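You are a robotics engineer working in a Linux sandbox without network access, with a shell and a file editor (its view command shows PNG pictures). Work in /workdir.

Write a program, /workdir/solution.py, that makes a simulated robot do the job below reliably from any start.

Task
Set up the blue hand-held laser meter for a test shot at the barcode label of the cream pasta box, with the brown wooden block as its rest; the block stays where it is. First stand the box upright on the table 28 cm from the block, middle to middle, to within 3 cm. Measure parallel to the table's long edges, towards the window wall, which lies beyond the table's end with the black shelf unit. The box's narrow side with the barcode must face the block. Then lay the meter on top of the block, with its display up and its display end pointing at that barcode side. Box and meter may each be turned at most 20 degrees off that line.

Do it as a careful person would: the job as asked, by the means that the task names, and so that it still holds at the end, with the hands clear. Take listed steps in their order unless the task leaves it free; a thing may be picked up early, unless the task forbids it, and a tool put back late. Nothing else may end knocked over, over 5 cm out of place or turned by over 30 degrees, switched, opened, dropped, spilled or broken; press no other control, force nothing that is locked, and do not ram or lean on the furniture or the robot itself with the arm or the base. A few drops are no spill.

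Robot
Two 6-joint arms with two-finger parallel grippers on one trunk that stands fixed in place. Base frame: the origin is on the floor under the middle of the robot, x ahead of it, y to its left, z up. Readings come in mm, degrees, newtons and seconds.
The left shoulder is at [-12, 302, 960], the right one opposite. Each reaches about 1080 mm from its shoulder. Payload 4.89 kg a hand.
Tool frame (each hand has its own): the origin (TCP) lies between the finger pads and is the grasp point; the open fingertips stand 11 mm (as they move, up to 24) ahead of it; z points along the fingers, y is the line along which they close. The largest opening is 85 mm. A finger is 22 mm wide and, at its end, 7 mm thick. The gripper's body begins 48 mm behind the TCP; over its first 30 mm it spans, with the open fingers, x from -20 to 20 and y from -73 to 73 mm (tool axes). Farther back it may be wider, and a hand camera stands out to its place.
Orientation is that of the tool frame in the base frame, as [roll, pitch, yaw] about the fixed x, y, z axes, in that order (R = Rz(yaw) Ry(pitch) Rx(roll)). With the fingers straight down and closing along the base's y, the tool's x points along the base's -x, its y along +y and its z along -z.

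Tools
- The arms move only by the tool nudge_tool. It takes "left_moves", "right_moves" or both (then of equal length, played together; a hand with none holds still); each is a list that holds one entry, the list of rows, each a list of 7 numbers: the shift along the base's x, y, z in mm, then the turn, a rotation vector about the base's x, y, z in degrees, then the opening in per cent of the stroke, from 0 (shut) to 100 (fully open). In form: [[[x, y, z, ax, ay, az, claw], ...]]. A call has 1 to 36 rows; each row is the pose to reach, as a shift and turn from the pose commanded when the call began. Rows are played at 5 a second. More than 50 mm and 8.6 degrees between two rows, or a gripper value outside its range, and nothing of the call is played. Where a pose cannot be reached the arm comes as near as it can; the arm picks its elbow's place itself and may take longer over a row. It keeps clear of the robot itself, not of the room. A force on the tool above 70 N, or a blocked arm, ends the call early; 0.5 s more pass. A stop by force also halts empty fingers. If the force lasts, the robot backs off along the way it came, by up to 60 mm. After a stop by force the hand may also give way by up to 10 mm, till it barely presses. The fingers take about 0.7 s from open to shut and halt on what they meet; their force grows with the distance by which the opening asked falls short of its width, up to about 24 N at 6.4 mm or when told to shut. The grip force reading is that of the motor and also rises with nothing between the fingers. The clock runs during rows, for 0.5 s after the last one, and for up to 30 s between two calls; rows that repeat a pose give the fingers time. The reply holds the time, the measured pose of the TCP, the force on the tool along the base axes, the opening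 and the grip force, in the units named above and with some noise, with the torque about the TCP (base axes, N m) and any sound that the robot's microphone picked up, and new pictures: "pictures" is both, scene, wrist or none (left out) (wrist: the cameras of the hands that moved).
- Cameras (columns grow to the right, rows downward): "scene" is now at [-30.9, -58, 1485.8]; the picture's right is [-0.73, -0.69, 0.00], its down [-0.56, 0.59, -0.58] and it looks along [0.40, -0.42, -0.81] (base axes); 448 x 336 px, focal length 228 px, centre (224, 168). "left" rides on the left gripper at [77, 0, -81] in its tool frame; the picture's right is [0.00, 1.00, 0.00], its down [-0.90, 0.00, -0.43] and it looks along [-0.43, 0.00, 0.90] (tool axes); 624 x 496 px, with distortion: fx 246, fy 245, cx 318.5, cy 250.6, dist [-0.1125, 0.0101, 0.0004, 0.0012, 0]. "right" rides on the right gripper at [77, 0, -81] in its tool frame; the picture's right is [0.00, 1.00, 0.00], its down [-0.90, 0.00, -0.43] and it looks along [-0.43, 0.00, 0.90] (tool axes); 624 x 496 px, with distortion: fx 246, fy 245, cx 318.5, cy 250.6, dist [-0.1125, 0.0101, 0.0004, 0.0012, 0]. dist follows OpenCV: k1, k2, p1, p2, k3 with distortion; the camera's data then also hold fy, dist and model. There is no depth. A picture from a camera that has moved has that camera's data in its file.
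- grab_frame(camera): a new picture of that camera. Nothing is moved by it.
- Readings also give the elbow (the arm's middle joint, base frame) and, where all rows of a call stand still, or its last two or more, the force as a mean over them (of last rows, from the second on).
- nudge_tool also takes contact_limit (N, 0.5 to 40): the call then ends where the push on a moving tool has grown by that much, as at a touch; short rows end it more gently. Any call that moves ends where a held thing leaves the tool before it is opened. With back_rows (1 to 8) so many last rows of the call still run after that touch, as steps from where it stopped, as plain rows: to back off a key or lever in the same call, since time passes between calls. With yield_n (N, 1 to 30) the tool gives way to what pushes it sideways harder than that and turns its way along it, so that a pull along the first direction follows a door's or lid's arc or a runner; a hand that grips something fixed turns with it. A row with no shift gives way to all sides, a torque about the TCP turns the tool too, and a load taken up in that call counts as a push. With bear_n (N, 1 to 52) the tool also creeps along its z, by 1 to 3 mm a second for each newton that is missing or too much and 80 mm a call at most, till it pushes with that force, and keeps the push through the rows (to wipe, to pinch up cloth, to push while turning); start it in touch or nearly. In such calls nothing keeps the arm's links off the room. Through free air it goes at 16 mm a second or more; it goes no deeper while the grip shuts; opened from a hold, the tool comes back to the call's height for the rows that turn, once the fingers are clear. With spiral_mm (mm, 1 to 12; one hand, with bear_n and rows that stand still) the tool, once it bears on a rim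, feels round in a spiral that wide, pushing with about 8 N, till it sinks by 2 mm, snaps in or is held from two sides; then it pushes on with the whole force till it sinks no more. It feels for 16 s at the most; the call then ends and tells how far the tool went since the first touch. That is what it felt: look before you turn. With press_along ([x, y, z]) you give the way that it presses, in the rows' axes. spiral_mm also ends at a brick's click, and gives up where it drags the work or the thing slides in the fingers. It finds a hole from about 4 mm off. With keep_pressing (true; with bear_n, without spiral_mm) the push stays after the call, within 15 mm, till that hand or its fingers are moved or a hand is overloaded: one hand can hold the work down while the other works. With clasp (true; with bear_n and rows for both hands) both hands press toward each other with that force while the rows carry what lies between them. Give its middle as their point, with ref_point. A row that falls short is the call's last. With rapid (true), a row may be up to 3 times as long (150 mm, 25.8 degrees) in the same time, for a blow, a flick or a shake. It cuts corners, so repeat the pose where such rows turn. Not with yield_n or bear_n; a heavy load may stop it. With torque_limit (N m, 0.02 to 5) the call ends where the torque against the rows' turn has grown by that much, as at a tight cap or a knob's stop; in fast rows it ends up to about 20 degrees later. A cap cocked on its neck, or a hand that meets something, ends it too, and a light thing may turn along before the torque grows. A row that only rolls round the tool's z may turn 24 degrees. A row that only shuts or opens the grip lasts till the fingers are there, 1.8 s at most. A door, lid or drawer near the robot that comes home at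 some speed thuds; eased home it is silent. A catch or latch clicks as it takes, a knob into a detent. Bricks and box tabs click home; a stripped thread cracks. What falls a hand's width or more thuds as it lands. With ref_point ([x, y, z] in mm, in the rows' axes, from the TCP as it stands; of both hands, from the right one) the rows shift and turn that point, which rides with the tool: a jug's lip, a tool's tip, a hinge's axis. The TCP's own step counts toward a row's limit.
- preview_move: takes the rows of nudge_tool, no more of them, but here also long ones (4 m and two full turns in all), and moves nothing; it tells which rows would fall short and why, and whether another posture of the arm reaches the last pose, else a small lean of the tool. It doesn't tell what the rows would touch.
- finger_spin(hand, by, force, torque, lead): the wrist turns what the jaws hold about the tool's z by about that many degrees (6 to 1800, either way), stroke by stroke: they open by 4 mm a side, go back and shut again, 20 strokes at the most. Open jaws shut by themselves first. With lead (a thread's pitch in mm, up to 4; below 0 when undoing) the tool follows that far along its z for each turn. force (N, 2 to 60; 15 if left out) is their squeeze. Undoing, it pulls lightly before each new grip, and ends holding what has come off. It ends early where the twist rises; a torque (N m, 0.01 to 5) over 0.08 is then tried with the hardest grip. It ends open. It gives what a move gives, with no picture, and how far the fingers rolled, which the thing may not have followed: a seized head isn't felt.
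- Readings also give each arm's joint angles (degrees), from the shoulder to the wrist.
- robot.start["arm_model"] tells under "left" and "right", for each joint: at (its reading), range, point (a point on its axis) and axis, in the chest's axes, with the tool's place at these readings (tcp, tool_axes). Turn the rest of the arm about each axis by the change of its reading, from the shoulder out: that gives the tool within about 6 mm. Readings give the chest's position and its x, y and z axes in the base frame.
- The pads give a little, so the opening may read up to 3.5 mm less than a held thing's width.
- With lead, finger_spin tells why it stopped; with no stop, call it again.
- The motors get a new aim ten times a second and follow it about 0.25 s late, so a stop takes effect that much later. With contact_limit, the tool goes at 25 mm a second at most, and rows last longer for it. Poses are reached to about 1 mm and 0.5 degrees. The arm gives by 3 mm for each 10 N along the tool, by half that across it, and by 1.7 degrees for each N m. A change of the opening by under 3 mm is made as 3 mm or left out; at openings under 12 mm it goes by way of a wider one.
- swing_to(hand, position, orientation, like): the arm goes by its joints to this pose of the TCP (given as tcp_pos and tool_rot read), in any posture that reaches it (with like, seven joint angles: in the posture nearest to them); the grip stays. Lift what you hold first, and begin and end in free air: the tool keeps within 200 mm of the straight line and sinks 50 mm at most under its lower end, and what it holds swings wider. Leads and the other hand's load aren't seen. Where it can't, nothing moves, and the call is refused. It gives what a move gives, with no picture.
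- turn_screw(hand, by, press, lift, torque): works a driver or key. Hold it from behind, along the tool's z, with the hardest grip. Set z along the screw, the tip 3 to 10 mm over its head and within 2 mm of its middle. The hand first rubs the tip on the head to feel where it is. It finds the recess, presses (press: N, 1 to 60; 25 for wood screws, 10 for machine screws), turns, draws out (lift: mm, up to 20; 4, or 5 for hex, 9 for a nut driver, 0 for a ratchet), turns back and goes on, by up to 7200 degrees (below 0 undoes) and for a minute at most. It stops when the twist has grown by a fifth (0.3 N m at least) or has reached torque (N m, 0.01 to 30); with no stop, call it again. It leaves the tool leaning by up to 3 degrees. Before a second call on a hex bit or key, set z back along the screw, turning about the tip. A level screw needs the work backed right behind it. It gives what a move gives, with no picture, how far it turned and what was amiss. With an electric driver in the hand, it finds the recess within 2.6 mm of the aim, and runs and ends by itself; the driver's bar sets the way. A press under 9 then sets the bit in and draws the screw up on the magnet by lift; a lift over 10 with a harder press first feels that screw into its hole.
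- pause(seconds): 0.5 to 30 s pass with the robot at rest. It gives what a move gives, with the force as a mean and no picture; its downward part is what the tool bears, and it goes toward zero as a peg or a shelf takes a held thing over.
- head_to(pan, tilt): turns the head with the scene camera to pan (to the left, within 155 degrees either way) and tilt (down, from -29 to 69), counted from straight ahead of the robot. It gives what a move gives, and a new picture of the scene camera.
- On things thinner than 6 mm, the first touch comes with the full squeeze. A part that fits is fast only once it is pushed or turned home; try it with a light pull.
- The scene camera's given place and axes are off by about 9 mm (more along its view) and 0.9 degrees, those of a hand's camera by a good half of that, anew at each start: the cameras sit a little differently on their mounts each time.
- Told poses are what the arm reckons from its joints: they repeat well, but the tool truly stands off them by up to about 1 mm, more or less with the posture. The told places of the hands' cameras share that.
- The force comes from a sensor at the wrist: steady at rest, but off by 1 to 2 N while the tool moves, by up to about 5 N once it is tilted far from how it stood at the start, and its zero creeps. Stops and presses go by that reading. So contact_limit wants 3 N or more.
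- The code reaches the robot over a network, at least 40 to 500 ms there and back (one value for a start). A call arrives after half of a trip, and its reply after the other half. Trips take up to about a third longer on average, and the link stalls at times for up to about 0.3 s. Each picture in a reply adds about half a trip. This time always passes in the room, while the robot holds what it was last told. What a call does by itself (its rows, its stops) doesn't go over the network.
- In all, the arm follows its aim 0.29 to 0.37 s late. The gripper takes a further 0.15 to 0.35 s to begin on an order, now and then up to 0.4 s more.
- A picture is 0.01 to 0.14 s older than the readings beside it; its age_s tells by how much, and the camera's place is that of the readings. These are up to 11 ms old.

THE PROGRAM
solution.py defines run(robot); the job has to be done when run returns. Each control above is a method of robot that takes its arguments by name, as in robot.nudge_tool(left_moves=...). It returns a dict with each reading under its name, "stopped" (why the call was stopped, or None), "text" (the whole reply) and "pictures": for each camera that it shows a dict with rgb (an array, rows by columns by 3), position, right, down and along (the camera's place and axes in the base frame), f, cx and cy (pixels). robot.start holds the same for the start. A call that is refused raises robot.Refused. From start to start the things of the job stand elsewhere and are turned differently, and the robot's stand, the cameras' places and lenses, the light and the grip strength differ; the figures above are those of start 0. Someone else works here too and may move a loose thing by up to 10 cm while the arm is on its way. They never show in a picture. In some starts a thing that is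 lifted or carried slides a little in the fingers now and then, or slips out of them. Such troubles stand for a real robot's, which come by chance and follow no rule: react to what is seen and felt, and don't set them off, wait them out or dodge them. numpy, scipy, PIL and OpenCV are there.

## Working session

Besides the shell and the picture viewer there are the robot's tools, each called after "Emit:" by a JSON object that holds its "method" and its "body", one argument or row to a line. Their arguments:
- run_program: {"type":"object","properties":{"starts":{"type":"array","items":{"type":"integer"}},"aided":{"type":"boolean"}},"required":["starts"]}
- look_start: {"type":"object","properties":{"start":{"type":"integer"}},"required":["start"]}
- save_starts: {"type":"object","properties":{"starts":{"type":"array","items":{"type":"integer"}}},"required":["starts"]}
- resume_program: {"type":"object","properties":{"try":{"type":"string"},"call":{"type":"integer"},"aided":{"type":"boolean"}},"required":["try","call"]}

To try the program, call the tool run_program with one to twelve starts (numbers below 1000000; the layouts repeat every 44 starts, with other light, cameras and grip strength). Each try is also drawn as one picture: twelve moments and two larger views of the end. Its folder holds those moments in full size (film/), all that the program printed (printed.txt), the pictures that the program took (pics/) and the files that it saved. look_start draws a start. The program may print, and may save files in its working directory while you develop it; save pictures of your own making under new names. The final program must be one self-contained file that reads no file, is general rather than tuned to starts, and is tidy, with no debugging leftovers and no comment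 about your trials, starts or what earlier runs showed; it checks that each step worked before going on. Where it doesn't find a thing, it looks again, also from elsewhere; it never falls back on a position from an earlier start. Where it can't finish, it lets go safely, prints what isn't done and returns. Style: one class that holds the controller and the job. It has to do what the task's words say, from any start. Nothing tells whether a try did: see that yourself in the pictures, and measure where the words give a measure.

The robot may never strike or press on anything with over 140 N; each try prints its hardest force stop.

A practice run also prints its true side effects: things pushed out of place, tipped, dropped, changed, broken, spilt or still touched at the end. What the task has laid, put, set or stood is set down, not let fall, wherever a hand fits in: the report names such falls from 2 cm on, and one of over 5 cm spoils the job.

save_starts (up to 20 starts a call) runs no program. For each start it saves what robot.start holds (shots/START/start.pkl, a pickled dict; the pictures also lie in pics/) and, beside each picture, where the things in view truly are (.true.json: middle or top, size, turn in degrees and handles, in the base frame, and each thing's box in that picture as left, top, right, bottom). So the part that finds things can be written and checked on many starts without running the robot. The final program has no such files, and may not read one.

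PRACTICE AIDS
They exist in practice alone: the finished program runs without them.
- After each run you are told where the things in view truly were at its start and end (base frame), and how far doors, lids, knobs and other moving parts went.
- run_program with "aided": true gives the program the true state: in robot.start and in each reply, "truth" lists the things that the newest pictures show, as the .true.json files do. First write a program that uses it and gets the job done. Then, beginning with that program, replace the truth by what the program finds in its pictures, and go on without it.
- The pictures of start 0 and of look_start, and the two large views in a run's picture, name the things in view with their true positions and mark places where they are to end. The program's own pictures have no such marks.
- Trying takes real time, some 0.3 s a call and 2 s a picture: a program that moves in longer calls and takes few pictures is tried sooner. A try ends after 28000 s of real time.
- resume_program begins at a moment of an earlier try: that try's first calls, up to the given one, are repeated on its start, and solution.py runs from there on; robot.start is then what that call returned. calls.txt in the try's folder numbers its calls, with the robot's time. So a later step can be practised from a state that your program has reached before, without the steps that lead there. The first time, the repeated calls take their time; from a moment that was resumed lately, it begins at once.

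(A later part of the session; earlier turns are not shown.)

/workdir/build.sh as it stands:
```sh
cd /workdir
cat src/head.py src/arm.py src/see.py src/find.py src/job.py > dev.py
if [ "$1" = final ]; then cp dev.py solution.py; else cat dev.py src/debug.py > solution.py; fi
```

```bash
cd /workdir && cat src/arm.py
```

```text
    # ------------------------------------------------------------------ arm geometry

    def read_arm(self, hand):
        model = self.reply["arm_model"][hand]
        point, axis = np.array(model["point"]) + self.reply["chest position"], np.array(model["axis"])
        tcp = np.array(model["tcp"]) + self.reply["chest position"]
        return {"base": point[0],
                "upper": np.linalg.norm(np.cross(point[3] - point[1], axis[1])),
                "fore": np.linalg.norm(np.cross(point[4] - point[3], axis[1])),
                "side": (point[5] - point[0]) @ axis[1],
                "wrist": abs((point[6] - point[5]) @ axis[5]),
                "tool": (tcp - point[5]) @ model["tool_axes"][2]}

    def pose(self, hand):
        axes = Rotation.from_euler("xyz", self.reply[f"{hand}_tool_rot"], degrees=True).as_matrix()
        return np.array(self.reply[f"{hand}_tcp_pos"]), axes

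    def joints(self, hand, position, axes):
        """Elbow-up posture for tool poses: swing, lift, elbow, wrist pitch, wrist yaw, roll. NaN out of reach."""
        arm, z = self.arms[hand], axes[..., 2]
        centre = position - arm["tool"] * z - arm["base"]
        with np.errstate(invalid="ignore"):
            swing = np.degrees(np.arctan2(centre[..., 1], centre[..., 0])
                               - np.arcsin(arm["side"] / np.linalg.norm(centre[..., :2], axis=-1)))
            ahead, left = unit(swing), unit(swing + 90)
            link = np.cross(z, left)
            link /= np.linalg.norm(link, axis=-1, keepdims=True)
            wrist = centre - arm["wrist"] * link
            out, up = dot(wrist, ahead), wrist[..., 2]
            elbow = np.arccos((out ** 2 + up ** 2 - arm["upper"] ** 2 - arm["fore"] ** 2)
                              / (2 * arm["upper"] * arm["fore"]))
        lift = np.arctan2(up, out) + np.arctan2(arm["fore"] * np.sin(elbow), arm["upper"] + arm["fore"] * np.cos(elbow))
        pitch = np.arctan2(link[..., 2], dot(link, ahead))
        yaw = np.arcsin(np.clip(dot(z, left), -1, 1))
        roll = np.arctan2(dot(np.cross(axes[..., 0], link), z), -dot(link, axes[..., 0]))
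        return np.stack([swing, *np.degrees([lift, elbow, pitch, yaw, roll])], -1)

    def posture(self, hand):
        return self.joints(hand, *self.pose(hand))

    def body(self, hand, joints, opening=STROKE):
        """For postures: the TCP, the tool's axes, and the centres of balls that cover hand and arm."""
        arm = self.arms[hand]
        ahead, left = unit(joints[..., 0]), unit(joints[..., 0] + 90)
        lift, elbow, pitch, yaw, roll = np.moveaxis(np.radians(joints[..., 1:]), -1, 0)[..., None]
        upper, fore, link = (np.cos(a) * ahead + np.sin(a) * UP for a in (lift, lift - elbow, pitch))
        bend = arm["base"] + arm["upper"] * upper
        wrist = bend + arm["fore"] * fore
        aside = arm["side"] * left
        centre = wrist + aside + arm["wrist"] * link
        z = np.sin(yaw) * left + np.cos(yaw) * np.cross(left, link)
        x = -np.cos(roll) * link - np.sin(roll) * np.cross(z, link)
        position, axes = centre + arm["tool"] * z, np.stack([x, np.cross(z, x), z], -1)
        arm_balls = [centre, wrist + aside, wrist, *(wrist - k * 80 * fore for k in range(1, 5)), bend, bend - aside,
                     bend - aside - 140 * upper, bend - aside - 280 * upper, arm["base"] - aside / 2]
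        hand_balls = position[..., None, :] + HAND_BALLS[:, :3] @ np.swapaxes(axes, -1, -2)
        hand_balls -= (np.asarray(STROKE - opening)[..., None] / 2 * FINGER_SIDE)[..., None] * axes[..., None, :, 1]
        return position, axes, np.concatenate([hand_balls, np.stack(arm_balls, -2)], -2)

    def posture_cost(self, hand, joints, ignore=(), other_arm=True, opening=STROKE):
        """How awkward or tight postures are; infinite where they can't be taken or would touch something."""
        valid = np.isfinite(joints).all(-1)
        joints = np.where(valid[..., None], joints, 45.0)
        swing, lift, elbow, pitch, yaw, roll = np.moveaxis(joints, -1, 0)
        valid &= ((np.abs(swing) < 130) & (lift > -15) & (lift < 150) & (elbow > 9) & (elbow < 158)
                  & (np.abs(yaw) < 65) & (np.abs(roll) < 170) & (np.abs(pitch - lift + elbow) < 150))
        cost = (np.maximum(30 - elbow, 0) / 12) ** 2 + (np.maximum(elbow - 130, 0) / 14) ** 2 + (roll / 220) ** 2
        balls, radii = self.body(hand, joints, opening)[2], BALL_RADII
        lowest = balls[..., 2] - radii
        valid &= lowest.min(-1) > TABLE_Z + 3
        for name, place in self.places.items():
            if name not in ignore:
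                beside = np.maximum(outside_rectangle(to_local(place, balls), SIZE[name]), 0)
                above = np.maximum(balls[..., 2] - self.base_z[name] - SIZE[name][2], 0)
                gap = (np.hypot(beside, above) - radii).min(-1)
                valid &= gap > 2
                cost += (np.maximum(35 - gap, 0) / 18) ** 2
        if self.table is not None:
            gap = TABLE_SIZE[0] / 2 + ROOM_PAST_ENDS - (np.abs(to_local(self.table, balls)[..., 0]) + radii).max(-1)
            valid &= gap > 0
            cost += (np.maximum(30 - gap, 0) / 20) ** 2
        if self.room is not None:
            gap = np.maximum(self.room_at("tall", balls) - radii, lowest - TABLE_Z - 320).min(-1)
            cost += (np.maximum(30 - gap, 0) / 20) ** 2
        if other_arm:
            other = self.other(hand)
            theirs = self.body(other, self.posture(other))[2]
            gap = (np.linalg.norm(balls[..., None, :] - theirs, axis=-1) - radii - radii[:, None]).min((-1, -2))
            valid &= gap > 25
        return np.where(valid, cost, np.inf)

    @staticmethod
    def other(hand):
        return HANDS[1 - HANDS.index(hand)]

    # ------------------------------------------------------------------ moving

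    def play(self, hand, positions, axes, step=40.0, settle=2, **options):
        """Lead a hand along a dense path. Tells whether it got to the end unstopped."""
        turns = np.degrees(Rotation.from_matrix(axes[1:] @ np.swapaxes(axes[:-1], 1, 2)).magnitude())
        progress = np.r_[0, np.cumsum(np.maximum(np.linalg.norm(np.diff(positions, axis=0), axis=1), 5.8 * turns) + 1e-6)]
        count = int(progress[-1] / step) + 1
        marks = np.r_[0.4, np.arange(1, count), count - 0.4, count] / count if count > 1 else np.ones(1)
        stops = np.minimum(np.searchsorted(progress, marks * progress[-1]), len(positions) - 1)
        for part in np.array_split(np.r_[stops, [stops[-1]] * settle].astype(int), len(stops) // 30 + 1):
            position, turned = self.pose(hand)
            turns = Rotation.from_matrix(axes[part] @ turned.T).as_rotvec(degrees=True)
            rows = np.c_[positions[part] - position, turns, np.full(len(part), self.claw[hand])]
            self.reply = self.robot.nudge_tool(**{f"{hand}_moves": [rows.tolist()]}, pictures="none", **options)
            if self.reply["stopped"]:
                return False
        return np.linalg.norm(self.pose(hand)[0] - positions[-1]) < 6

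    def line(self, hand, position, axes=None, **options):
        """Move the tool along a straight line."""
        start, turned = self.pose(hand)
        turn = Rotation.from_matrix((turned if axes is None else axes) @ turned.T).as_rotvec()
        share = np.linspace(0, 1, 200)[:, None]
        return self.play(hand, start + share * (position - start), Rotation.from_rotvec(share * turn).as_matrix() @ turned, **options)

    def set_claw(self, hand, opening):
        self.claw[hand] = 100 * opening / STROKE
        self.reply = self.robot.nudge_tool(**{f"{hand}_moves": [[[0, 0, 0, 0, 0, 0, self.claw[hand]]] * 6]}, pictures="none")

    def load(self, hand):
        """The downward force on the tool."""
        return -(self.reply.get(f"{hand}_mean force") or self.reply[f"{hand}_wrist_force"])[2]

    def route(self, hand, goal):
        """Postures from the present one to the goal, by way of raised ones where that keeps clearer."""
        start = self.posture(hand)

        def raised(joints, rise):
            position, axes, _ = self.body(hand, joints)
            tries = self.joints(hand, position + rise * UP - np.arange(0, 300, 20)[:, None] * unit(joints[0]), axes)
            return [j for j in tries if j[2] > 25][:1]

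        best, best_cost = None, np.inf
        for before, after in itertools.product((0, 100, 250), repeat=2):
            stops = [start, *(raised(start, before) if before else []), *(raised(goal, after) if after else []), goal]
            sparse = np.vstack([np.linspace(a, b, 25) for a, b in itertools.pairwise(stops)])
            costs = self.posture_cost(hand, sparse)
            costs[:np.argmax(np.isfinite(costs[:8]))] = 0
            cost = costs.max() + costs.mean() + (before + after) / 500
            if cost < best_cost:
                best, best_cost = stops, cost
        return best and np.vstack([np.linspace(a, b, 400) for a, b in itertools.pairwise(best)])

    def travel(self, hand, goal):
        """Take an empty hand through free air to a posture, opening it on the way."""
        route = self.route(hand, goal)
        self.claw[hand] = 100.0
        return route is not None and self.play(hand, *self.body(hand, route)[:2])

    def lookout(self, hand, swing, reach=380.0, height=1230.0, heading=None, lean=15.0):
        """A raised posture, with the swing counted outwards from straight ahead."""
        base = self.arms[hand]["base"]
        outwards = swing * np.sign(base[1])
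        position = (base + reach * unit(outwards)) * [1, 1, 0] + height * UP
        return self.joints(hand, position, tool_axes(outwards if heading is None else heading, lean))

    def make_way(self, hand, postures):
        """Park the other arm clear of the postures that this one is about to take."""
        other = self.other(hand)
        needed = self.body(hand, np.vstack([postures, np.linspace(self.posture(hand), postures[0], 8)]))[2]

        def gap(joints):
            theirs = self.body(other, joints)[2]
            return (np.linalg.norm(needed[..., None, :] - theirs, axis=-1) - BALL_RADII - BALL_RADII[:, None]).min()

        if gap(self.posture(other)) < 110:
            spots = [self.lookout(other, swing) for swing in (-28, -15, 0, 20, 40, 60)]
            for spot in sorted(spots, key=lambda joints: -min(gap(joints), 130)):
                if self.travel(other, spot):
                    break

    # ------------------------------------------------------------------ planning

    @staticmethod
    def grips(name):
        """Rows of: turn against the thing, lean, shift, height, opening, cost."""
        return np.array([(turn, sign * lean, -sign * shift, *rest) for lean, shift, *rest in GRIPS[name]
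                         for sign in ((1, -1) if lean else (1,)) for turn in (0, 180)], float)

    @staticmethod
    def grip_pose(place, grip, z, back=0.0):
        """The tool's pose for a grip on a thing whose foot is at height z, drawn back along the fingers."""
        heading = place[..., 2] + grip[..., 0]
        axes = tool_axes(heading, grip[..., 1])
        position = place * [1, 1, 0] + grip[..., 2:3] * unit(heading) + (grip[..., 3] + z)[..., None] * UP
        return position - np.asarray(back)[..., None] * axes[..., 2], axes

    @staticmethod
    def stand_off(name, grip):
        """How far back from a grip the fingers are above the thing."""
        return (SIZE[name][2] + 26 - grip[..., 3]) / np.cos(np.radians(grip[..., 1])) + 11

    def grip_costs(self, hand, name, places, z):
        """Cost of taking or leaving the thing at each place with each grip: (places, grips)."""
        places, grips = places[:, None], self.grips(name)
        ignore = (name, "block") if z > TABLE_Z else (name,)
        costs = [self.posture_cost(hand, self.joints(hand, *self.grip_pose(places, grips, z + lift, back)), ignore, False, grips[:, 4])
                 for lift, back in ((0, 0), (CARRY_HEIGHT[name], 0), (0, self.stand_off(name, grips)))]
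        return np.max(costs, 0)

    def foot_room(self, name, places, ignore=()):
        """Free table round the thing's foot at each place."""
        foot = to_base(places, outline(SIZE[name]))
        gaps = [outside_rectangle(to_local(place, foot), SIZE[other]) for other, place in self.places.items()
                if other != name and other not in ignore]
        return np.min([self.room_at("flat", foot) + 15, *gaps], 0).min(-1)

    def carry_way(self, hand, name, grip, start, end, end_z):
        """Places and heights that take a held thing low over free table to the end. None if there is no such way."""
        share = np.linspace(0, 1, 41)[:, None]
        across = unit(bearing(end - start) + 90)
        short = wrap(end[2] - start[2])
        best, best_cost = None, np.inf
        for turn, bow, peak, (early, late) in itertools.product(
                (short, short - 360 * np.sign(short)), (0, 40, -40, 90, -90, 150, -150, 220, -220), (0.6, 1.0, 1.7),
                ((0, 1), (0, 0.5), (0.5, 1))):
            if bow == 0 and peak != 1:
                continue
            way = start + share * (end - start) + bow * np.sin(np.pi * share ** peak) * across
            way[:, 2] = start[2] + turn * np.clip((share[:, 0] - early) / (late - early), 0, 1)
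            cost = abs(bow) / 150 + abs(turn) / 360 + 0.1 * (late - early < 1)
            if cost >= best_cost:
                continue
            room = self.foot_room(name, way, ("block",) if end_z > TABLE_Z or self.base_z[name] > TABLE_Z else ())
            heights = self.carry_heights(name, way)
            joints = self.joints(hand, *self.grip_pose(way, grip, heights))
            if not np.abs(np.diff(joints[:, 5])).max() < 90:
                continue
            wanted = np.minimum(45, np.minimum(room[0] + 150 * share[:, 0], room[-1] + 150 * (1 - share[:, 0])) - 5)
            cost += (np.maximum(wanted - room, 0).max() / 12) ** 2
            cost += self.posture_cost(hand, joints, (name, "block") if name == "meter" else (name,), False, SIZE[name][1]).max()
            if cost < best_cost:
                best, best_cost = np.c_[way, heights], cost
        return best, best_cost

    def carry_heights(self, name, way):
        """Just clear of the table, rising in good time wherever the way leads over the block or the meter."""
        foot = to_base(way, outline(SIZE[name]))
        heights = np.full(len(way), TABLE_Z + CARRY_HEIGHT[name])
        for other in {"block", "meter"} - {name}:
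            gap = outside_rectangle(to_local(self.places[other], foot), SIZE[other]).min(-1)
            near, far = (25, 60) if name == "meter" else (10, 22)
            rise = np.interp(gap, (near, far), (self.base_z[other] - TABLE_Z + SIZE[other][2], 0))
            heights = np.maximum(heights, TABLE_Z + CARRY_HEIGHT[name] + rise)
        return heights

    def plan(self, name, goals, goal_costs, goal_z):
        """The best next move: to one of the goals, or to a stop on the table from which one can be reached."""
        start, grips = self.places[name], self.grips(name)
        take = np.array([self.grip_costs(hand, name, start[None], self.base_z[name])[0] for hand in HANDS]) + grips[:, 5]
        take += 1.5 * self.misses[name]
        leave = np.array([self.grip_costs(hand, name, goals, goal_z) for hand in HANDS]) + goal_costs[:, None]
        move = self.best_move(name, take[:, None] + leave, goals, goal_z)
        if move is None or move["cost"] > 7 + (leave + grips[:, 5]).min():
            middle = (start + goals[0]) / 2
            stops = np.array([(middle[0] + x, middle[1] + y, goals[0, 2] + turn) for turn in range(0, 360, 45)
                              for x, y in itertools.product(range(-240, 241, 60), repeat=2)])
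            stops = stops[self.foot_room(name, stops) > 60]
            if len(stops):
                there = np.array([self.grip_costs(hand, name, stops, TABLE_Z) for hand in HANDS])
                onward = (there + grips[:, 5] + leave.min(1)[:, None]).min((0, 2))
                onward += (np.linalg.norm((stops - start)[:, :2], axis=1) + np.linalg.norm((stops - goals[0])[:, :2], axis=1)) / 400
                relay = self.best_move(name, take[:, None] + there + onward[:, None] + 3, stops, TABLE_Z)
                if relay is not None and (move is None or relay["cost"] < move["cost"]):
                    move = relay
        return move

    def best_move(self, name, costs, ends, end_z):
        """Of the cheapest choices in costs (hands, ends, grips), the best that has a way from start to end."""
        best = None
        for flat in np.argsort(costs, axis=None)[:12]:
            h, e, g = np.unravel_index(flat, costs.shape)
            if not np.isfinite(costs[h, e, g]) or (best and costs[h, e, g] + 0.5 > best["cost"]):
                break
            grip = self.grips(name)[g]
            way, cost = self.carry_way(HANDS[h], name, grip, self.places[name], ends[e], end_z)
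            cost = costs[h, e, g] + cost / 2
            if way is not None and (best is None or cost < best["cost"]):
                best = {"hand": HANDS[h], "grip": grip, "way": way, "end": ends[e], "end_z": end_z, "cost": cost,
                        "choice": (h, g)}
        return best

    def box_goals(self):
        """The box's exact place first, then places a little off it for when the arms can barely reach."""
        block, heading = self.places["block"], self.window_heading
        exact = np.r_[(block + SHOT_LENGTH * unit(heading))[:2], heading + 180]
        shifts = [np.zeros(3)] + [r * unit(a) for r in (7, 14) for a in range(0, 360, 45)]
        slack = np.array([shift + turn * UP for turn in (0, -5, 5, -10, 10) for shift in shifts])
        return exact + slack, (np.linalg.norm(slack[:, :2], axis=1) / 7) ** 2 + (slack[:, 2] / 6) ** 2, TABLE_Z

    def meter_goals(self):
        """The middle of the block's top, aimed at the middle of the box's barcode side."""
        block = self.places["block"]
        target = to_base(self.places["box"], np.array([(SIZE["box"][0] / 2, 0, 0)]))[0]
        return np.r_[block[:2], bearing(target - block)][None], np.zeros(1), BLOCK_TOP

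    def aside_goals(self):
        """Places for the meter on bare table, out of the box's way."""
        meter = self.places["meter"]
        spots = np.array([meter + reach * unit(angle) for reach in (100, 160, 220) for angle in range(0, 360, 30)])
        gaps = outside_rectangle(to_local(self.box_goals()[0][0], to_base(spots, outline(SIZE["meter"]))), SIZE["box"]).min(-1)
        room = np.minimum(gaps - 30, self.foot_room("meter", spots))
        return spots, np.linalg.norm(spots - meter, axis=1) / 100 + (np.maximum(60 - room, 0) / 10) ** 2, TABLE_Z
```

```bash
cd /workdir && cat src/see.py src/find.py
```

```text
    # ------------------------------------------------------------------ seeing

    def look(self, hand):
        """A new view from a hand's camera: its pose, and maps of how well each pixel suits each thing."""
        picture = self.robot.grab_frame(camera=hand)["pictures"][hand]
        lens = np.array([[picture["f"], 0, picture["cx"]], [0, picture.get("fy", picture["f"]), picture["cy"]], [0, 0, 1]])
        sources = cv2.initUndistortRectifyMap(lens, np.array(picture.get("dist", np.zeros(5))), None, LENS, CANVAS, cv2.CV_32FC1)
        colour = cv2.GaussianBlur(picture["rgb"].astype(np.float32), (0, 0), 0.6)
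        colour = cv2.remap(colour, *sources, cv2.INTER_LINEAR, borderValue=(np.nan,) * 3)
        view = {"hand": hand, "told": (picture["position"], np.column_stack([picture["right"], picture["down"], picture["along"]]))}
        self.aim(view)
        hidden = self.robot_pixels(view)
        pixels = colour[~hidden][::16]
        pixels = pixels[np.ptp(pixels, axis=1) < 0.2 * pixels.max(1)]
        if len(pixels):
            colour /= np.median(pixels[pixels[:, 1] >= np.percentile(pixels[:, 1], 60)], axis=0) + 1
        tcp, tool = self.pose(hand)
        view["grip"] = {"hand": hand, "told": ((view["told"][0] - tcp) @ tool, tool.T @ view["told"][1]),
                        "finger": ramp(colour.mean(-1), 0.8, 0.1)}
        colour[hidden] = np.nan
        red, green, blue = np.moveaxis(colour, -1, 0)
        light, warmth = (red + green + blue) / 3, (red - blue) / (red + blue + 0.06)
        view.update(light=light,
                    table=ramp(light, 0.3, 0.55) * ramp(np.abs(warmth), 0.16, 0.06),
                    block=ramp(warmth, 0.08, 0.3) * ramp(light, 0.02, 0.06),
                    meter=ramp(-warmth, 0.03, 0.2) * ramp(light, 0.02, 0.06),
                    box=ramp(np.sqrt(light), 0.8, 0.3),
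                    card=ramp(warmth, 0.01, 0.06),
                    red=ramp((red - green) / (red + green + 0.06), 0.1, 0.3))
        return view

    def robot_pixels(self, view):
        """Where a view shows the camera's own gripper or the arms."""
        mask = np.zeros(CANVAS[::-1], np.uint8)
        position, axes = self.pose(view["hand"])
        half = self.reply[f"{view['hand']}_opening"] / 2
        tip = np.interp(half, (0, 25, 43), (24, 20, 11)) + 4
        parts = [((-20, 20), (-80, 80), (-72, -46))]
        for side in (1, -1):
            parts += [((-14, 14), (side * (half - 3), side * (half + 16)), (tip - 45, tip)),
                      ((-20, 20), (side * (half - 12), side * (half + 34)), (-60, tip - 38))]
        for part in parts:
            paint(mask, view, position + np.array(list(itertools.product(*part))) @ axes.T, 1)
        surface = np.array([p for p in itertools.product((-1, 0, 1), repeat=3) if any(p)], float)
        surface /= np.linalg.norm(surface, axis=1, keepdims=True)
        for hand in HANDS:
            balls = list(zip(self.body(hand, self.posture(hand))[2], BALL_RADII + 12))
            for centre, radius in balls[len(HAND_BALLS) + 1 if hand == view["hand"] else 0:]:
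                paint(mask, view, centre + radius * surface, 1)
        return mask > 0

    def evidence(self, name, view):
        """A view's map for a thing, blank where other things may stand in front of it."""
        image = view[name].copy()
        for other in {"table": SIZE, "block": ("box", "meter"), "meter": ("box",)}.get(name, ()):
            if other in self.places:
                length, width, height = SIZE[other]
                corners = shape_points(length + 6, width + 6, 0, 0, height + 2)
                paint(image, view, to_base(self.places[other], corners, self.base_z[other]), np.nan)
        return image

    def candidates(self, name, views, centre, reach, z):
        """The likeliest places of a thing, from the views laid over each other at the level of its outline."""
        length, width, rounding, low, high = SHAPE[name]
        step = 20 if name == "table" else 5
        grid = level_grid(centre, reach + length / 2, step)

        def layer(maps, level):
            values = [sample(image, project(view, grid + (z + level - TABLE_Z) * UP)) for view, image in zip(views, maps)]
            return seen_mean(2 * np.array(values) - 1, 0).astype(np.float32)

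        top = layer([self.evidence(name, view) for view in views], 0.3 * low + 0.7 * high)
        below = np.mean([layer([view["card"] for view in views], level) for level in (20, 80, 140)], 0) if name == "box" else None
        kernel_points, yaws = level_grid((0, 0), 0.65 * length + 30, step), np.arange(0, 180, 3 if name == "table" else 10)
        scores = []
        for yaw in yaws:
            outside = outside_rectangle(to_local(np.array([0.0, 0.0, yaw]), kernel_points), (length, width), rounding)
            inner, ring = (outside < 0).astype(np.float32), ((outside > step) & (outside < 4.5 * step)).astype(np.float32)
            score = cv2.filter2D(top, -1, inner / inner.sum() - ring / ring.sum(), borderType=cv2.BORDER_CONSTANT)
            if below is not None:
                score += cv2.filter2D(below, -1, inner / inner.sum() - 0.5 * ring / ring.sum(), borderType=cv2.BORDER_CONSTANT)
            scores.append(score)
        best, turn = np.max(scores, 0), np.argmax(scores, 0)
        best[np.abs(grid[..., :2] - centre[:2]).max(-1) > reach] = 0
        if name != "table":
            best[outside_rectangle(to_local(self.table, grid), TABLE_SIZE, TABLE_ROUNDING) > -10] = 0
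        found = []
        while len(found) < 4 and best.max() > 0.3:
            peak = np.unravel_index(best.argmax(), best.shape)
            found.append(np.r_[grid[peak][:2], yaws[turn[peak]]])
            best[np.linalg.norm(grid - grid[peak], axis=-1) < 0.4 * length] = 0
        return found

    @staticmethod
    def edge_marks(view, image, shape, place, z, span):
        """Points of a thing's outline in a view, each with the nearest edge across it: pixel, normal and contrast."""
        corners = project(view, to_base(place, shape, z))
        ahead = corners[:, 0] > -1e4
        order = np.flatnonzero(ahead)[cv2.convexHull(corners[ahead].astype(np.float32), returnPoints=False).ravel()] if ahead.all() else np.arange(len(shape) // 2)
        loop = shape[np.r_[order, order[0]]]
        run = np.r_[0, np.cumsum(np.linalg.norm(np.diff(loop, axis=0), axis=1) + 1e-6)]
        marks = np.linspace(0, run[-1], MARKS, endpoint=False)
        points, onward = (np.stack([np.interp(marks + d, run, column) for column in loop.T], -1) for d in (0, 0.5))
        pixels = project(view, to_base(place, points, z))
        along = project(view, to_base(place, onward, z)) - pixels
        normals = along[:, ::-1] * (1, -1) / (np.linalg.norm(along, axis=1, keepdims=True) + 1e-9)
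        normals *= np.sign(dot(normals, pixels - project(view, to_base(place, 0.9 * points + 0.1 * shape.mean(0), z))))[:, None]
        zoom = max(1.0, 220 / np.linalg.norm(to_base(place, shape, z).mean(0) - view["position"]))
        offsets = np.arange(-span - 2, span + 2.1, 0.5)
        profiles = sample(image, pixels[:, None] + zoom * offsets[:, None] * normals[:, None])
        steps = sum(profiles[:, k:len(offsets) - 8 + k] * weight for k, weight in enumerate((.25, .25, .25, .25, 0, -.25, -.25, -.25, -.25)))
        usable = np.isfinite(steps[:, 2 * span])
        steps = np.nan_to_num(steps) * (1 - 0.3 * (offsets[4:-4] / span) ** 2)
        near_peak = np.abs(np.arange(steps.shape[1]) - steps.argmax(1)[:, None]) <= 2
        weights = np.maximum(steps - 0.6 * steps.max(1, keepdims=True), 0) * near_peak + 1e-9 * near_peak
        edges = pixels + (zoom * weights @ offsets[4:-4] / weights.sum(1) + EDGE_BLEED)[:, None] * normals
        return points[usable], edges[usable], normals[usable] / zoom, steps.max(1)[usable]

    def fit(self, sightings, spans, tune=False):
        """Pull sightings (name, place, z, views) onto the edges in their views; with tune, the cameras' mounts too.

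        Gives for each the place, the share of its outline that is confirmed, and how many outlines' worth was seen.
        """
        count = 3 * len(sightings)
        pictures = [(index, view, self.evidence(name, view))
                    for index, (name, _, _, views) in enumerate(sightings) for view in views]
        values = np.concatenate([place for _, place, _, _ in sightings] + [self.mount[hand] for hand in HANDS if tune])
        freedom = np.repeat([0.01 if name == "finger" else 30.0 for name, *_ in sightings], 3)

        def unpack(trial):
            if tune:
                self.mount = dict(zip(HANDS, trial[count:].reshape(2, 6)))
                for view in {id(view): view for _, view, _ in pictures}.values():
                    self.aim(view)
            return trial[:count].reshape(-1, 3)

        def misses(trial):
            places = unpack(trial)
            return np.concatenate([dot(project(view, to_base(places[index], points, sightings[index][2])) - edges, normals)
                                   for (index, view, _), (points, edges, normals, _) in zip(pictures, marks)])

        def residuals(trial):
            miss, scale = misses(trial), span / 3
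            robust = ramp(contrast, 0.08, 0.4) * np.sign(miss) * scale * np.sqrt(np.log1p((miss / scale) ** 2))
            return np.r_[robust, (trial - values)[:count] / freedom, 2 * trial[count:] / np.tile(MOUNT_ERROR, 2 * tune)]

        for span in spans:
            places = unpack(values)
            marks = [self.edge_marks(view, image, shape_points(*SHAPE[sightings[index][0]]), places[index], sightings[index][2], span)
                     for index, view, image in pictures]
            contrast = np.concatenate([mark[3] for mark in marks])
            values = least_squares(residuals, values, xtol=1e-4, ftol=1e-4, x_scale="jac").x
        confirmed = ramp(contrast, 0.08, 0.25) * ramp(np.abs(misses(values)), 3.5, 2.0)
        owner = np.repeat([index for index, _, _ in pictures], [len(mark[3]) for mark in marks])
        return [(place, float(seen_mean(confirmed[owner == index])), (owner == index).sum() / MARKS)
                for index, place in enumerate(unpack(values))]

    def aim(self, view):
        """Correct a view's pose by what is known of its camera's mount."""
        (position, axes), mount = view["told"], self.mount[view["hand"]]
        view.update(position=position + axes @ mount[:3], axes=axes @ cv2.Rodrigues(np.radians(mount[3:]))[0])

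    def locate(self, name, views, anywhere=False):
        """Find a thing in the views, near its last place or anywhere on the table, and note it. Tells whether that worked."""
        views = [view for view in views if self.shows_top(view, name)]
        if not views:
            return False
        last = self.places.get(name)
        centre, reach = (self.table, TABLE_SIZE[0] / 2) if anywhere else (last, 170)
        levels = [TABLE_Z]
        if name == "meter" and "block" in self.places and np.linalg.norm((centre - self.places["block"])[:2]) < reach + 100:
            levels.append(BLOCK_TOP)
        best, best_score = None, 0.6
        for z in levels:
            guesses = self.candidates(name, views, centre, reach, z)
            for guess in guesses if anywhere else [last, *guesses]:
                place, share, seen = self.fit([(name, guess, z, views)], (16, 8, 4, 3))[0]
                score = share * ramp(seen, -1.5, 1.0)
                if score > best_score and self.plausible(name, views, place, z):
                    best, best_score = (place, z), score
        if best is None:
            return False
        place, self.base_z[name] = best
        if name == "meter":
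            place[2] += 180 * (self.button_sign(views, *best) < 0)
        elif last is not None:
            place[2] = last[2] + wrap(place[2] - last[2], 180)
        self.places[name] = place
        return True

    def plausible(self, name, views, place, z):
        """Whether a fitted outline is seen broadly enough, is filled as the thing is, and has something to rest on."""
        length, width, _, _, high = SHAPE[name]
        inner = to_base(place, np.vstack([outline((length * k, width * k), high) for k in (0.5, 0.85)]), z)
        pixels = [project(view, inner) for view in views]
        fill = seen_mean(np.array([sample(self.evidence(name, view), p) for view, p in zip(views, pixels)]))
        if fill < 0.4 or max(min(cv2.minAreaRect(p.astype(np.float32))[1]) for p in pixels) < 8:
            return False
        if name != "meter":
            return True
        over_block = "block" in self.places and outside_rectangle(to_local(self.places["block"], place), SIZE["block"]) < 0
        return over_block == (z > TABLE_Z) and abs(self.button_sign(views, place, z)) > 0.3

    @staticmethod
    def button_sign(views, place, z):
        """Near 1 where the meter's red button lies behind its middle, as it does when the yaw is that of the display end."""
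        spot = outline((6, 6), SIZE["meter"][2] + 5, 2)
        behind, ahead = (seen_mean(np.array([sample(view["red"], project(view, to_base(place, spot + (x, 0, 0), z))) for view in views]))
                         for x in (-BUTTON_OFFSET, BUTTON_OFFSET))
        return behind - ahead

    def read_side(self, view):
        """For the box's narrow side towards the camera: its yaw, whether a barcode is at its foot, and a label above that."""
        place = self.places["box"]
        yaw = place[2] + 180 * (to_local(place, view["position"])[0] < 0)
        across, up = np.meshgrid(np.arange(-22, 23), np.arange(150))
        face = np.c_[np.full(up.size, SIZE["box"][0] / 2), across.ravel(), up.ravel()]
        light = sample(view["light"], project(view, to_base(np.r_[place[:2], yaw], face)).reshape(*up.shape, 2))
        towards = view["position"] - to_base(np.r_[place[:2], yaw], face[:1])[0]
        if np.isnan(light[:125]).any() or towards @ unit(yaw) < 0.3 * np.linalg.norm(towards):
            return yaw, False, False
        ink = (1 - light[:125] / (cv2.morphologyEx(light[:125], cv2.MORPH_CLOSE, np.ones((27, 9))) + 1e-3))[:, 8:-8]
        blank, barcode, label = ink[38:54].mean(), ink[14:30].mean(), ink[82:122].mean()
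        self.dbg = (round(float(blank), 2), round(float(barcode), 2), round(float(label), 2))
        return yaw, barcode - blank > 0.13, label - blank > 0.15 * (barcode - blank)

    @staticmethod
    def contrast_towards(view, heading):
        """How far the brightest outshines the darkest near the horizon: much at a window over a black shelf, little on a bare wall."""
        bearings, leans = np.meshgrid(heading + np.linspace(-16, 16, 60), np.linspace(72, 100, 60))
        light = sample(view["light"], project(view, view["position"] + 1000 * tool_axes(bearings, leans)[..., 2]))
        if np.isfinite(light).mean() < 0.3:
            return np.nan
        return np.ptp(np.log(np.nanpercentile(light, (3, 97)) + 0.05))

    def map_room(self, views):
        """Note where the table is bare, and from that how far each spot is from its edge and from other things on it."""
        grid = level_grid(self.table, ROOM_REACH, ROOM_STEP)
        bare = np.zeros(grid.shape[:2], bool)
        for view in views:
            light = np.log(view["light"] + 0.05)
            rough = np.abs(cv2.GaussianBlur(light, (0, 0), 0.8) - cv2.GaussianBlur(light, (0, 0), 2.0)) > 0.012
            clean = (view["table"] > 0.5) & (cv2.blur(rough.astype(np.float32), (15, 15)) < 0.06)
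            bare |= (sample(clean.astype(np.float32), project(view, grid)) > 0.5) & (np.linalg.norm(grid - view["position"], axis=-1) < 900)
        for name, place in self.places.items():
            bare |= outside_rectangle(to_local(place, grid), SIZE[name]) < 60
        inside = -outside_rectangle(to_local(self.table, grid), TABLE_SIZE, TABLE_ROUNDING)
        _, blots, sizes, _ = cv2.connectedComponentsWithStats((~bare & (inside > 40)).astype(np.uint8))
        bare = (blots == 0) | (sizes[blots, cv2.CC_STAT_AREA] < 50)
        bare = cv2.morphologyEx(bare.astype(np.uint8), cv2.MORPH_OPEN, np.ones((13, 13)))
        clear = cv2.distanceTransform(bare, cv2.DIST_L2, 5) * ROOM_STEP
        self.room = {"corner": grid[0, 0, :2], "tall": clear, "flat": np.minimum(clear, inside)}

    def room_at(self, kind, points):
        cells = np.clip(np.rint((points[..., :2] - self.room["corner"]) / ROOM_STEP), 0, len(self.room[kind]) - 1).astype(int)
        return self.room[kind][cells[..., 1], cells[..., 0]]
```

```bash
cd /workdir && cat src/job.py src/debug.py
```

```text
    # ------------------------------------------------------------------ looking round

    def survey(self):
        """Find the table, the way to the window and what can be seen of the things, and true the cameras by them."""
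        for hand in HANDS:
            position = self.pose(hand)[0]
            if position[2] < SAFE_Z:
                self.line(hand, np.r_[position[:2], SAFE_Z], settle=0)
        views = self.look_from({hand: self.lookout(hand, -28, heading=0) for hand in HANDS})
        views += self.look_from({hand: self.lookout(hand, -18, 600, 1200, 0, 0) for hand in HANDS})
        self.true_cameras(views, ())
        if not self.find_table(views):
            views += self.look_from({hand: self.lookout(hand, -10, 520, 1330, 0, 10) for hand in HANDS})
            if not self.find_table(views):
                raise Unfinished("the table was not found")
        views += self.find_window()
        for name in SIZE:
            self.locate(name, views, anywhere=True)
        self.true_cameras(views, list(self.places))
        self.window_heading = self.table[2] + 180 * round((self.window_heading - self.table[2]) / 180)
        self.map_room(views)
        for name in SIZE:
            views.append(self.find(name))
        self.map_room(views)

    def look_from(self, postures):
        """Take the hands to postures, as far as they can go there, and look from them."""
        waiting = [hand for hand, joints in postures.items() if not self.travel(hand, joints)]
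        for hand in waiting:
            self.travel(hand, postures[hand])
        return [self.look(hand) for hand in postures]

    def true_cameras(self, views, names):
        """Work out how the cameras sit on their mounts, from the fingers and the named things on the table."""
        sightings = [("finger", np.array([0, side * FINGER_Y, 0]), 0.0, [view["grip"] for view in views]) for side in (1, -1)]
        if self.table is None:
            self.fit(sightings, (16, 8, 4), tune=True)
        else:
            sightings += [(name, self.places[name], self.base_z[name], views) for name in names]
            fits = self.fit(sightings + [("table", self.table, TABLE_Z, views)], (8, 4, 3), tune=True)
            self.places.update({name: fit[0] for name, fit in zip(names, fits[2:])})
            self.table = fits[-1][0]
        for view in views:
            self.aim(view)

    def find_table(self, views):
        guesses = self.candidates("table", views, np.array([800.0, 0.0]), 900, TABLE_Z)
        fits = [self.fit([("table", guess, TABLE_Z, views)], (16, 8, 4))[0] for guess in guesses]
        place, share, _ = max(fits, key=lambda fit: fit[1], default=(None, 0, 0))
        if share > 0.4:
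            self.table = place
        return share > 0.4

    def find_window(self):
        """Look along the table both ways to tell the window end from the other. Gives the views."""
        leftwards = self.table[2] % 180
        headings = dict(zip(HANDS, (leftwards, leftwards - 180)))
        for lean in (45, 58):
            views = []
            for hand, heading in headings.items():
                spots = [self.lookout(hand, swing, reach, heading=heading, lean=lean) for swing in (-24, -12, 0) for reach in (480, 620)]
                spot = min(spots, key=lambda joints: self.posture_cost(hand, joints) + abs(joints[0]) / 100)
                self.make_way(hand, spot[None])
                views += self.look_from({hand: spot})
            left, right = (self.contrast_towards(view, headings[view["hand"]]) for view in views)
            if abs(left - right) > 0.25:
                self.window_heading = headings["left" if left > right else "right"]
                return views
        raise Unfinished("the window end of the table was not found")

    def find(self, name):
        """Make sure of a thing's place by a close look; where that fails, search the table for it. Gives the view."""
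        view = name in self.places and self.inspect(name)
        for (swing, reach), hand in itertools.product(((15, 450), (-20, 480), (45, 480), (5, 720), (-30, 720), (70, 400)), HANDS[::-1]):
            if view:
                break
            if self.travel(hand, self.lookout(hand, swing, reach, lean=5)) and self.locate(name, [self.look(hand)], anywhere=True):
                view = self.inspect(name)
        if not view:
            raise Unfinished(f"the {name} was not found {'standing upright' if name == 'box' else 'lying face up'}")
        return view

    def inspect(self, name):
        """Look at a thing from close by, from up to three sides; at the box so that its barcode shows. Gives the view."""
        tried = []
        for _ in range(3):
            hand, joints, camera = self.viewpoint(name, tried)
            tried.append(camera)
            self.make_way(hand, joints[None])
            self.travel(hand, joints)
            view = self.look(hand)
            if not self.locate(name, [view]):
                continue
            if name != "box":
                return view
            yaw, barcode, label = self.read_side(view)
            if barcode:
                self.places[name][2] = yaw if label else yaw + 180
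                return view
        return None

    def viewpoint(self, name, tried):
        """The handiest hand and posture for a clear look at a thing, away from the camera places tried so far."""
        place = self.places[name]
        target = np.r_[place[:2], self.base_z[name] + SIZE[name][2] / 2]
        if name == "box":
            options = [(place[2] + side + turn, slant, distance, abs(turn) / 30 + abs(slant - 46) / 20) for side in (0, 180)
                       for turn in (0, 20, -20, 40, -40) for slant in (38, 46, 54) for distance in (340, 410, 480)]
        else:
            options = [(heading, slant, distance, slant / 30) for heading in range(0, 360, 30)
                       for slant in (5, 25, 40) for distance in (340, 410, 480)]
        headings, slants, distances, costs = np.array(options).T
        sights = distances[:, None] * tool_axes(headings, slants)[..., 2]
        cameras, axes = target - sights, tool_axes(headings, slants - 10)
        costs = costs + distances / 150 + np.maximum(outside_rectangle(to_local(self.table, cameras), TABLE_SIZE) - 60, 0) / 100
        costs += 6 * sum(np.linalg.norm(cameras - camera, axis=1) < 200 for camera in tried)
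        rays = target - np.linspace(0.1, 1, 20)[:, None, None] * sights
        costs += 4 * ((self.room_at("tall", rays) < 20) & (rays[..., 2] < TABLE_Z + 300)).any(0)
        if name != "box" and "box" in self.places:
            behind = outside_rectangle(to_local(self.places["box"], rays), SIZE["box"]) < SIZE[name][0] / 2
            costs += 4 * (behind & (rays[..., 2] < TABLE_Z + SIZE["box"][2])).any(0)
        joints = np.array([self.joints(hand, cameras - axes @ CAMERA, axes) for hand in HANDS])
        totals = [costs + self.posture_cost(hand, j, other_arm=False) + np.nan_to_num(np.abs(j - self.posture(hand)).max(1)) / 120
                  for hand, j in zip(HANDS, joints)]
        h, best = np.unravel_index(np.argmin(totals), joints.shape[:2])
        if not np.isfinite(totals[h][best]):
            raise Unfinished(f"the {name} is out of reach")
        return HANDS[h], joints[h, best], cameras[best]

    def shows_top(self, view, name):
        return view["position"][2] > self.base_z[name] + SIZE[name][2] + 45

    def stays(self, name, hand):
        """Whether a new look shows the thing still where it was. From too low for its top, the box is known by its barcode."""
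        last, view = self.places[name], self.look(hand)
        if not self.shows_top(view, name):
            return self.read_side(view)[1]
        return self.locate(name, [view]) and near(self.places[name], last, 10, 6)

    def between_fingers(self, name, hand):
        """A last look before gripping, when the fingers already hide a part of the thing."""
        view = self.look(hand)
        place, share, _ = self.fit([(name, self.places[name], self.base_z[name], [view])], (8, 4))[0]
        return not self.shows_top(view, name) or (share > 0.5 and near(place, self.places[name], 8, 8))

    # ------------------------------------------------------------------ handling

    def shift(self, name, goals, goal_costs, goal_z):
        """One go at moving a thing towards a goal. It ends with the hand open and clear, and the thing's place seen anew."""
        move = self.plan(name, goals, goal_costs, goal_z)
        if move is None:
            raise Unfinished(f"no arm can take the {name} to its place")
        hand, grip, planned = move["hand"], move["grip"], self.places[name]
        if self.approach(name, move) and self.take(name, hand, grip):
            self.carry(name, hand, grip, move["way"])
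            self.put_down()
        else:
            self.set_claw(hand, grip[4])
            self.misses[name][move["choice"]] += near(self.places[name], planned, 10, 6)
        self.withdraw(hand, name, grip)
        if not self.locate(name, [self.look(hand)]):
            self.find(name)

    def approach(self, name, move):
        """Bring the open fingers round the thing in stages, checking before each that it has not been moved."""
        hand, grip, way = move["hand"], move["grip"], move["way"]
        clear = self.stand_off(name, grip)
        hovers = self.joints(hand, *self.grip_pose(self.places[name], grip, self.base_z[name], clear + np.linspace(HOVER[name], 0, 6)))
        hover = hovers[np.argmax((hovers[:, 2] > 12) & np.isfinite(self.posture_cost(hand, hovers, other_arm=False)) | (np.arange(6) == 5))]
        self.make_way(hand, np.vstack([hover, self.joints(hand, *self.grip_pose(way[::5, :3], grip, way[::5, 3]))]))
        if not self.travel(hand, hover):
            return False
        for back, options in ((clear, {}), (0.0, {"contact_limit": 5})):
            if not self.stays(name, hand):
                return False
            self.claw[hand] = 100 * grip[4] / STROKE
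            self.empty_load = self.load(hand)
            if not self.line(hand, *self.grip_pose(self.places[name], grip, self.base_z[name], back), **options):
                return False
        return self.between_fingers(name, hand)

    def take(self, name, hand, grip):
        self.set_claw(hand, 0)
        self.held = (name, hand, grip) if self.holds(name, hand) else None
        return self.held is not None

    def holds(self, name, hand):
        return abs(self.reply[f"{hand}_opening"] - SIZE[name][1]) < 6

    def held_place(self, hand, grip):
        """Where a thing is that sits in the hand as it was gripped."""
        position, axes = self.pose(hand)
        heading = bearing(axes[:, 1]) - 90
        return np.r_[(position - grip[2] * unit(heading))[:2], heading - grip[0]]

    def carry(self, name, hand, grip, way):
        """Lift the held thing and take it along the way; break off where it has slipped out or slid down onto the table."""
        start = self.held_place(hand, grip)
        offset = np.r_[(start - way[0, :3])[:2], wrap(start[2] - way[0, 2]), 0]
        way = way + np.linspace(1, 0, len(way))[:, None] * offset
        way = np.vstack([np.linspace(a, b, 20) for a, b in itertools.pairwise(way)])
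        legs = [np.linspace(np.r_[way[0, :3], self.base_z[name]], way[0], 100)]
        length = np.linalg.norm(np.diff(way[:, :2], axis=0), axis=1).sum()
        legs += np.array_split(way, int(max(length / 100, abs(way[-1, 2] - way[0, 2]) / 45)) + 1 if name == "box" else 1)
        for leg in legs:
            arrived = self.play(hand, *self.grip_pose(leg[:, :3], grip, leg[:, 3]), step=CARRY_STEP[name], settle=0)
            if not arrived or not self.holds(name, hand) or (name == "box" and self.load(hand) - self.empty_load < BOX_WEIGHT / 2):
                return

    def put_down(self):
        """Lower what is held until it is felt to stand, and let go."""
        name, hand, grip = self.held
        position = self.pose(hand)[0]
        landed = name == "box" and self.load(hand) - self.empty_load < BOX_WEIGHT / 2
        if self.holds(name, hand) and not landed:
            self.line(hand, np.r_[position[:2], TABLE_Z + grip[3] - 5], step=5, settle=0, contact_limit=3.5)
        self.set_claw(hand, grip[4])
        self.held = None
        self.places[name] = self.held_place(hand, grip)

    def withdraw(self, hand, name, grip):
        """Draw the open fingers back until they are above the thing."""
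        position, axes = self.pose(hand)
        rise = self.base_z[name] + grip[3] + self.stand_off(name, grip) * -axes[2, 2] - position[2]
        if name == "meter":
            rise += SIZE["block"][2]
        if rise > 2:
            self.line(hand, position + rise / axes[2, 2] * axes[:, 2], step=20)

    # ------------------------------------------------------------------ the job

    def box_is_set(self):
        return near(self.places["box"], self.box_goals()[0][0], 20, 13)

    def meter_is_set(self):
        along, across = to_local(self.places["block"], self.places["meter"])
        turn = wrap(self.places["meter"][2] - self.meter_goals()[0][0, 2])
        return self.base_z["meter"] == BLOCK_TOP and abs(along) < 25 and abs(across) < 8 and abs(turn) < 5

    def meter_in_the_way(self):
        foot = to_base(self.places["meter"], outline(SIZE["meter"]))
        return outside_rectangle(to_local(self.box_goals()[0][0], foot), SIZE["box"]).min() < 25

    def arrange(self):
        """Move whichever thing is next out of place, and look at all three anew whenever one has come to its place."""
        for _ in range(MOST_MOVES):
            if not self.box_is_set():
                if self.meter_in_the_way():
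                    self.shift("meter", *self.aside_goals())
                else:
                    self.shift("box", *self.box_goals())
                arrived = self.box_is_set()
            elif not self.meter_is_set():
                self.shift("meter", *self.meter_goals())
                arrived = self.meter_is_set()
            else:
                return
            if arrived:
                for name in SIZE:
                    self.find(name)
        if not (self.box_is_set() and self.meter_is_set()):
            raise Unfinished("the things did not stay where they were put")

    def stand_clear(self):
        if self.held:
            name, hand, grip = self.held
            self.put_down()
            self.withdraw(hand, name, grip)
        for hand in HANDS:
            if self.pose(hand)[0][2] < SAFE_Z:
                self.travel(hand, self.lookout(hand, -20))

    def run(self):
        try:
            self.survey()
            self.arrange()
            print("Done: the box stands in line with the block, and the meter lies on the block, aimed at the barcode.")
        except (Unfinished, self.robot.Refused) as trouble:
            box_set = len(self.places) == len(SIZE) and self.box_is_set()
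            print(f"Not done: {'laying the meter' if box_set else 'standing the box and laying the meter'}, because {trouble}.")
        self.stand_clear()


def run(robot):
    LaserShotSetup(robot).run()


# ---- development wrapper (not part of the final program)
import contextlib, pickle, time, traceback
DATA = []
def _fmt(x):
    if isinstance(x, dict): return "view" if "told" in x else {k: _fmt(v) for k, v in x.items() if k != "way"}
    if isinstance(x, np.ndarray): return np.round(x, 1).tolist() if x.size < 8 else "arr"
    if isinstance(x, (list, tuple)): return [_fmt(v) for v in x] if len(x) < 8 else f"list{len(x)}"
    if isinstance(x, (float, np.floating)): return round(float(x), 2)
    if isinstance(x, (np.bool_, np.integer)): return x.item()
    return x
def _trace(name, extra=None):
    inner = getattr(LaserShotSetup, name)
    if isinstance(LaserShotSetup.__dict__[name], staticmethod): inner = (lambda f: lambda self, *a, **k: f(*a, **k))(inner)
    def outer(self, *a, **k):
        t = time.process_time()
        out = inner(self, *a, **k)
        args = [v for v in a if isinstance(v, str)]
        print(f"{self.reply['time_s']:6.1f} {name}", *args, "->", _fmt(out), extra(self, a) if extra else "", f"[{time.process_time() - t:.1f}s]")
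        return out
    setattr(LaserShotSetup, name, outer)
def _state(self, a):
    r, h = self.reply, a[0]
    return f"{(r['stopped'] or '')[:100]} {r[h + '_tcp_pos']} F{r[h + '_wrist_force']} o{r[h + '_opening']}"
_trace("play", _state); _trace("set_claw", _state)
_trace("locate", lambda s, a: f"#{len(DATA) - 1} {_fmt(s.places.get(a[0]))} {s.base_z[a[0]]}")
_trace("read_side", lambda s, a: getattr(s, "dbg", None))
for _n in ("plan", "stays", "between_fingers", "approach", "take", "contrast_towards", "viewpoint", "travel"): _trace(_n)
_trace("true_cameras", lambda s, a: (_fmt(s.mount), _fmt(s.places), _fmt(s.table)))
_trace("find_table", lambda s, a: _fmt(s.table))
def run(robot):
    job = LaserShotSetup(robot)
    grab = robot.grab_frame
    class Proxy:
        def __getattr__(self, key): return getattr(robot, key)
        def grab_frame(self, camera):
            reply = grab(camera=camera)
            DATA.append({"tag": "", "camera": camera, "picture": reply["pictures"][camera], "truth": reply.get("truth"),
                         "reply": {k: v for k, v in job.reply.items() if k not in ("pictures", "text", "truth", "arm_model")},
                         "held": job.held, "places": {k: v.copy() for k, v in job.places.items()}, "base_z": dict(job.base_z), "mount": dict(job.mount), "table": job.table})
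            return reply
    job.robot = Proxy()
    try:
        with open("log.txt", "w", buffering=1) as f, contextlib.redirect_stdout(f):
            try:
                job.run()
            except Exception:
                traceback.print_exc(file=f)
    finally:
        pickle.dump({"data": DATA, "table": job.table}, open("data.pkl", "wb"))
        lines = open("log.txt").read().splitlines()
        print([l[:150] for l in lines if l.startswith(("Done", "Not done"))] or lines[-3:], "t", job.reply["time_s"], "plans", sum(" plan " in l for l in lines), "pics", len(DATA))
```

```bash
cd /workdir && sh build.sh && python3 -c "import solution" && echo ok
```

```text
ok
```

Emit:
{"method": "run_program", "body": {
  "starts": [0],
  "aided": true
}}

```text
start 0: the program ran to its end; ended at 193 s after 94 calls; force stops 0; side effects: none; picture: runs/013_start0/film.png
truly, at the start (base frame, mm): pasta box middle [306.0, -889.0, 860.0], turned -160.0 degrees; dining table top [750.0, -720.0, 765.0], turned 90.0 degrees; laser distance meter middle [398.0, -575.0, 778.0], turned -82.0 degrees; wooden trivet middle [603.0, -292.0, 782.0], turned 90.0 degrees; distance meter measure button middle [396.0, -563.0, 794.0], slid to -0.0 (shut 0.0, open 3.0)
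truly, at the end (base frame, mm): pasta box middle [602.0, -573.0, 860.0], turned 90.0 degrees; laser distance meter middle [602.0, -292.0, 813.0], turned -90.0 degrees; wooden trivet middle [603.0, -292.0, 782.0], turned 90.0 degrees
truly, parts that move: distance meter measure button slides from 0 (shut) to 3 (open) mm: -0 at the start, -0 to -0 on the way, -0 at the end; distance meter clear button slides from 0 (shut) to 3 (open) mm: -0 at the start, -0 to -0 on the way, -0 at the end
['Done: the box stands in line with the block, and the meter lies on the block, aimed at the barcode.'] t 192.5 plans 4 pics 35
```

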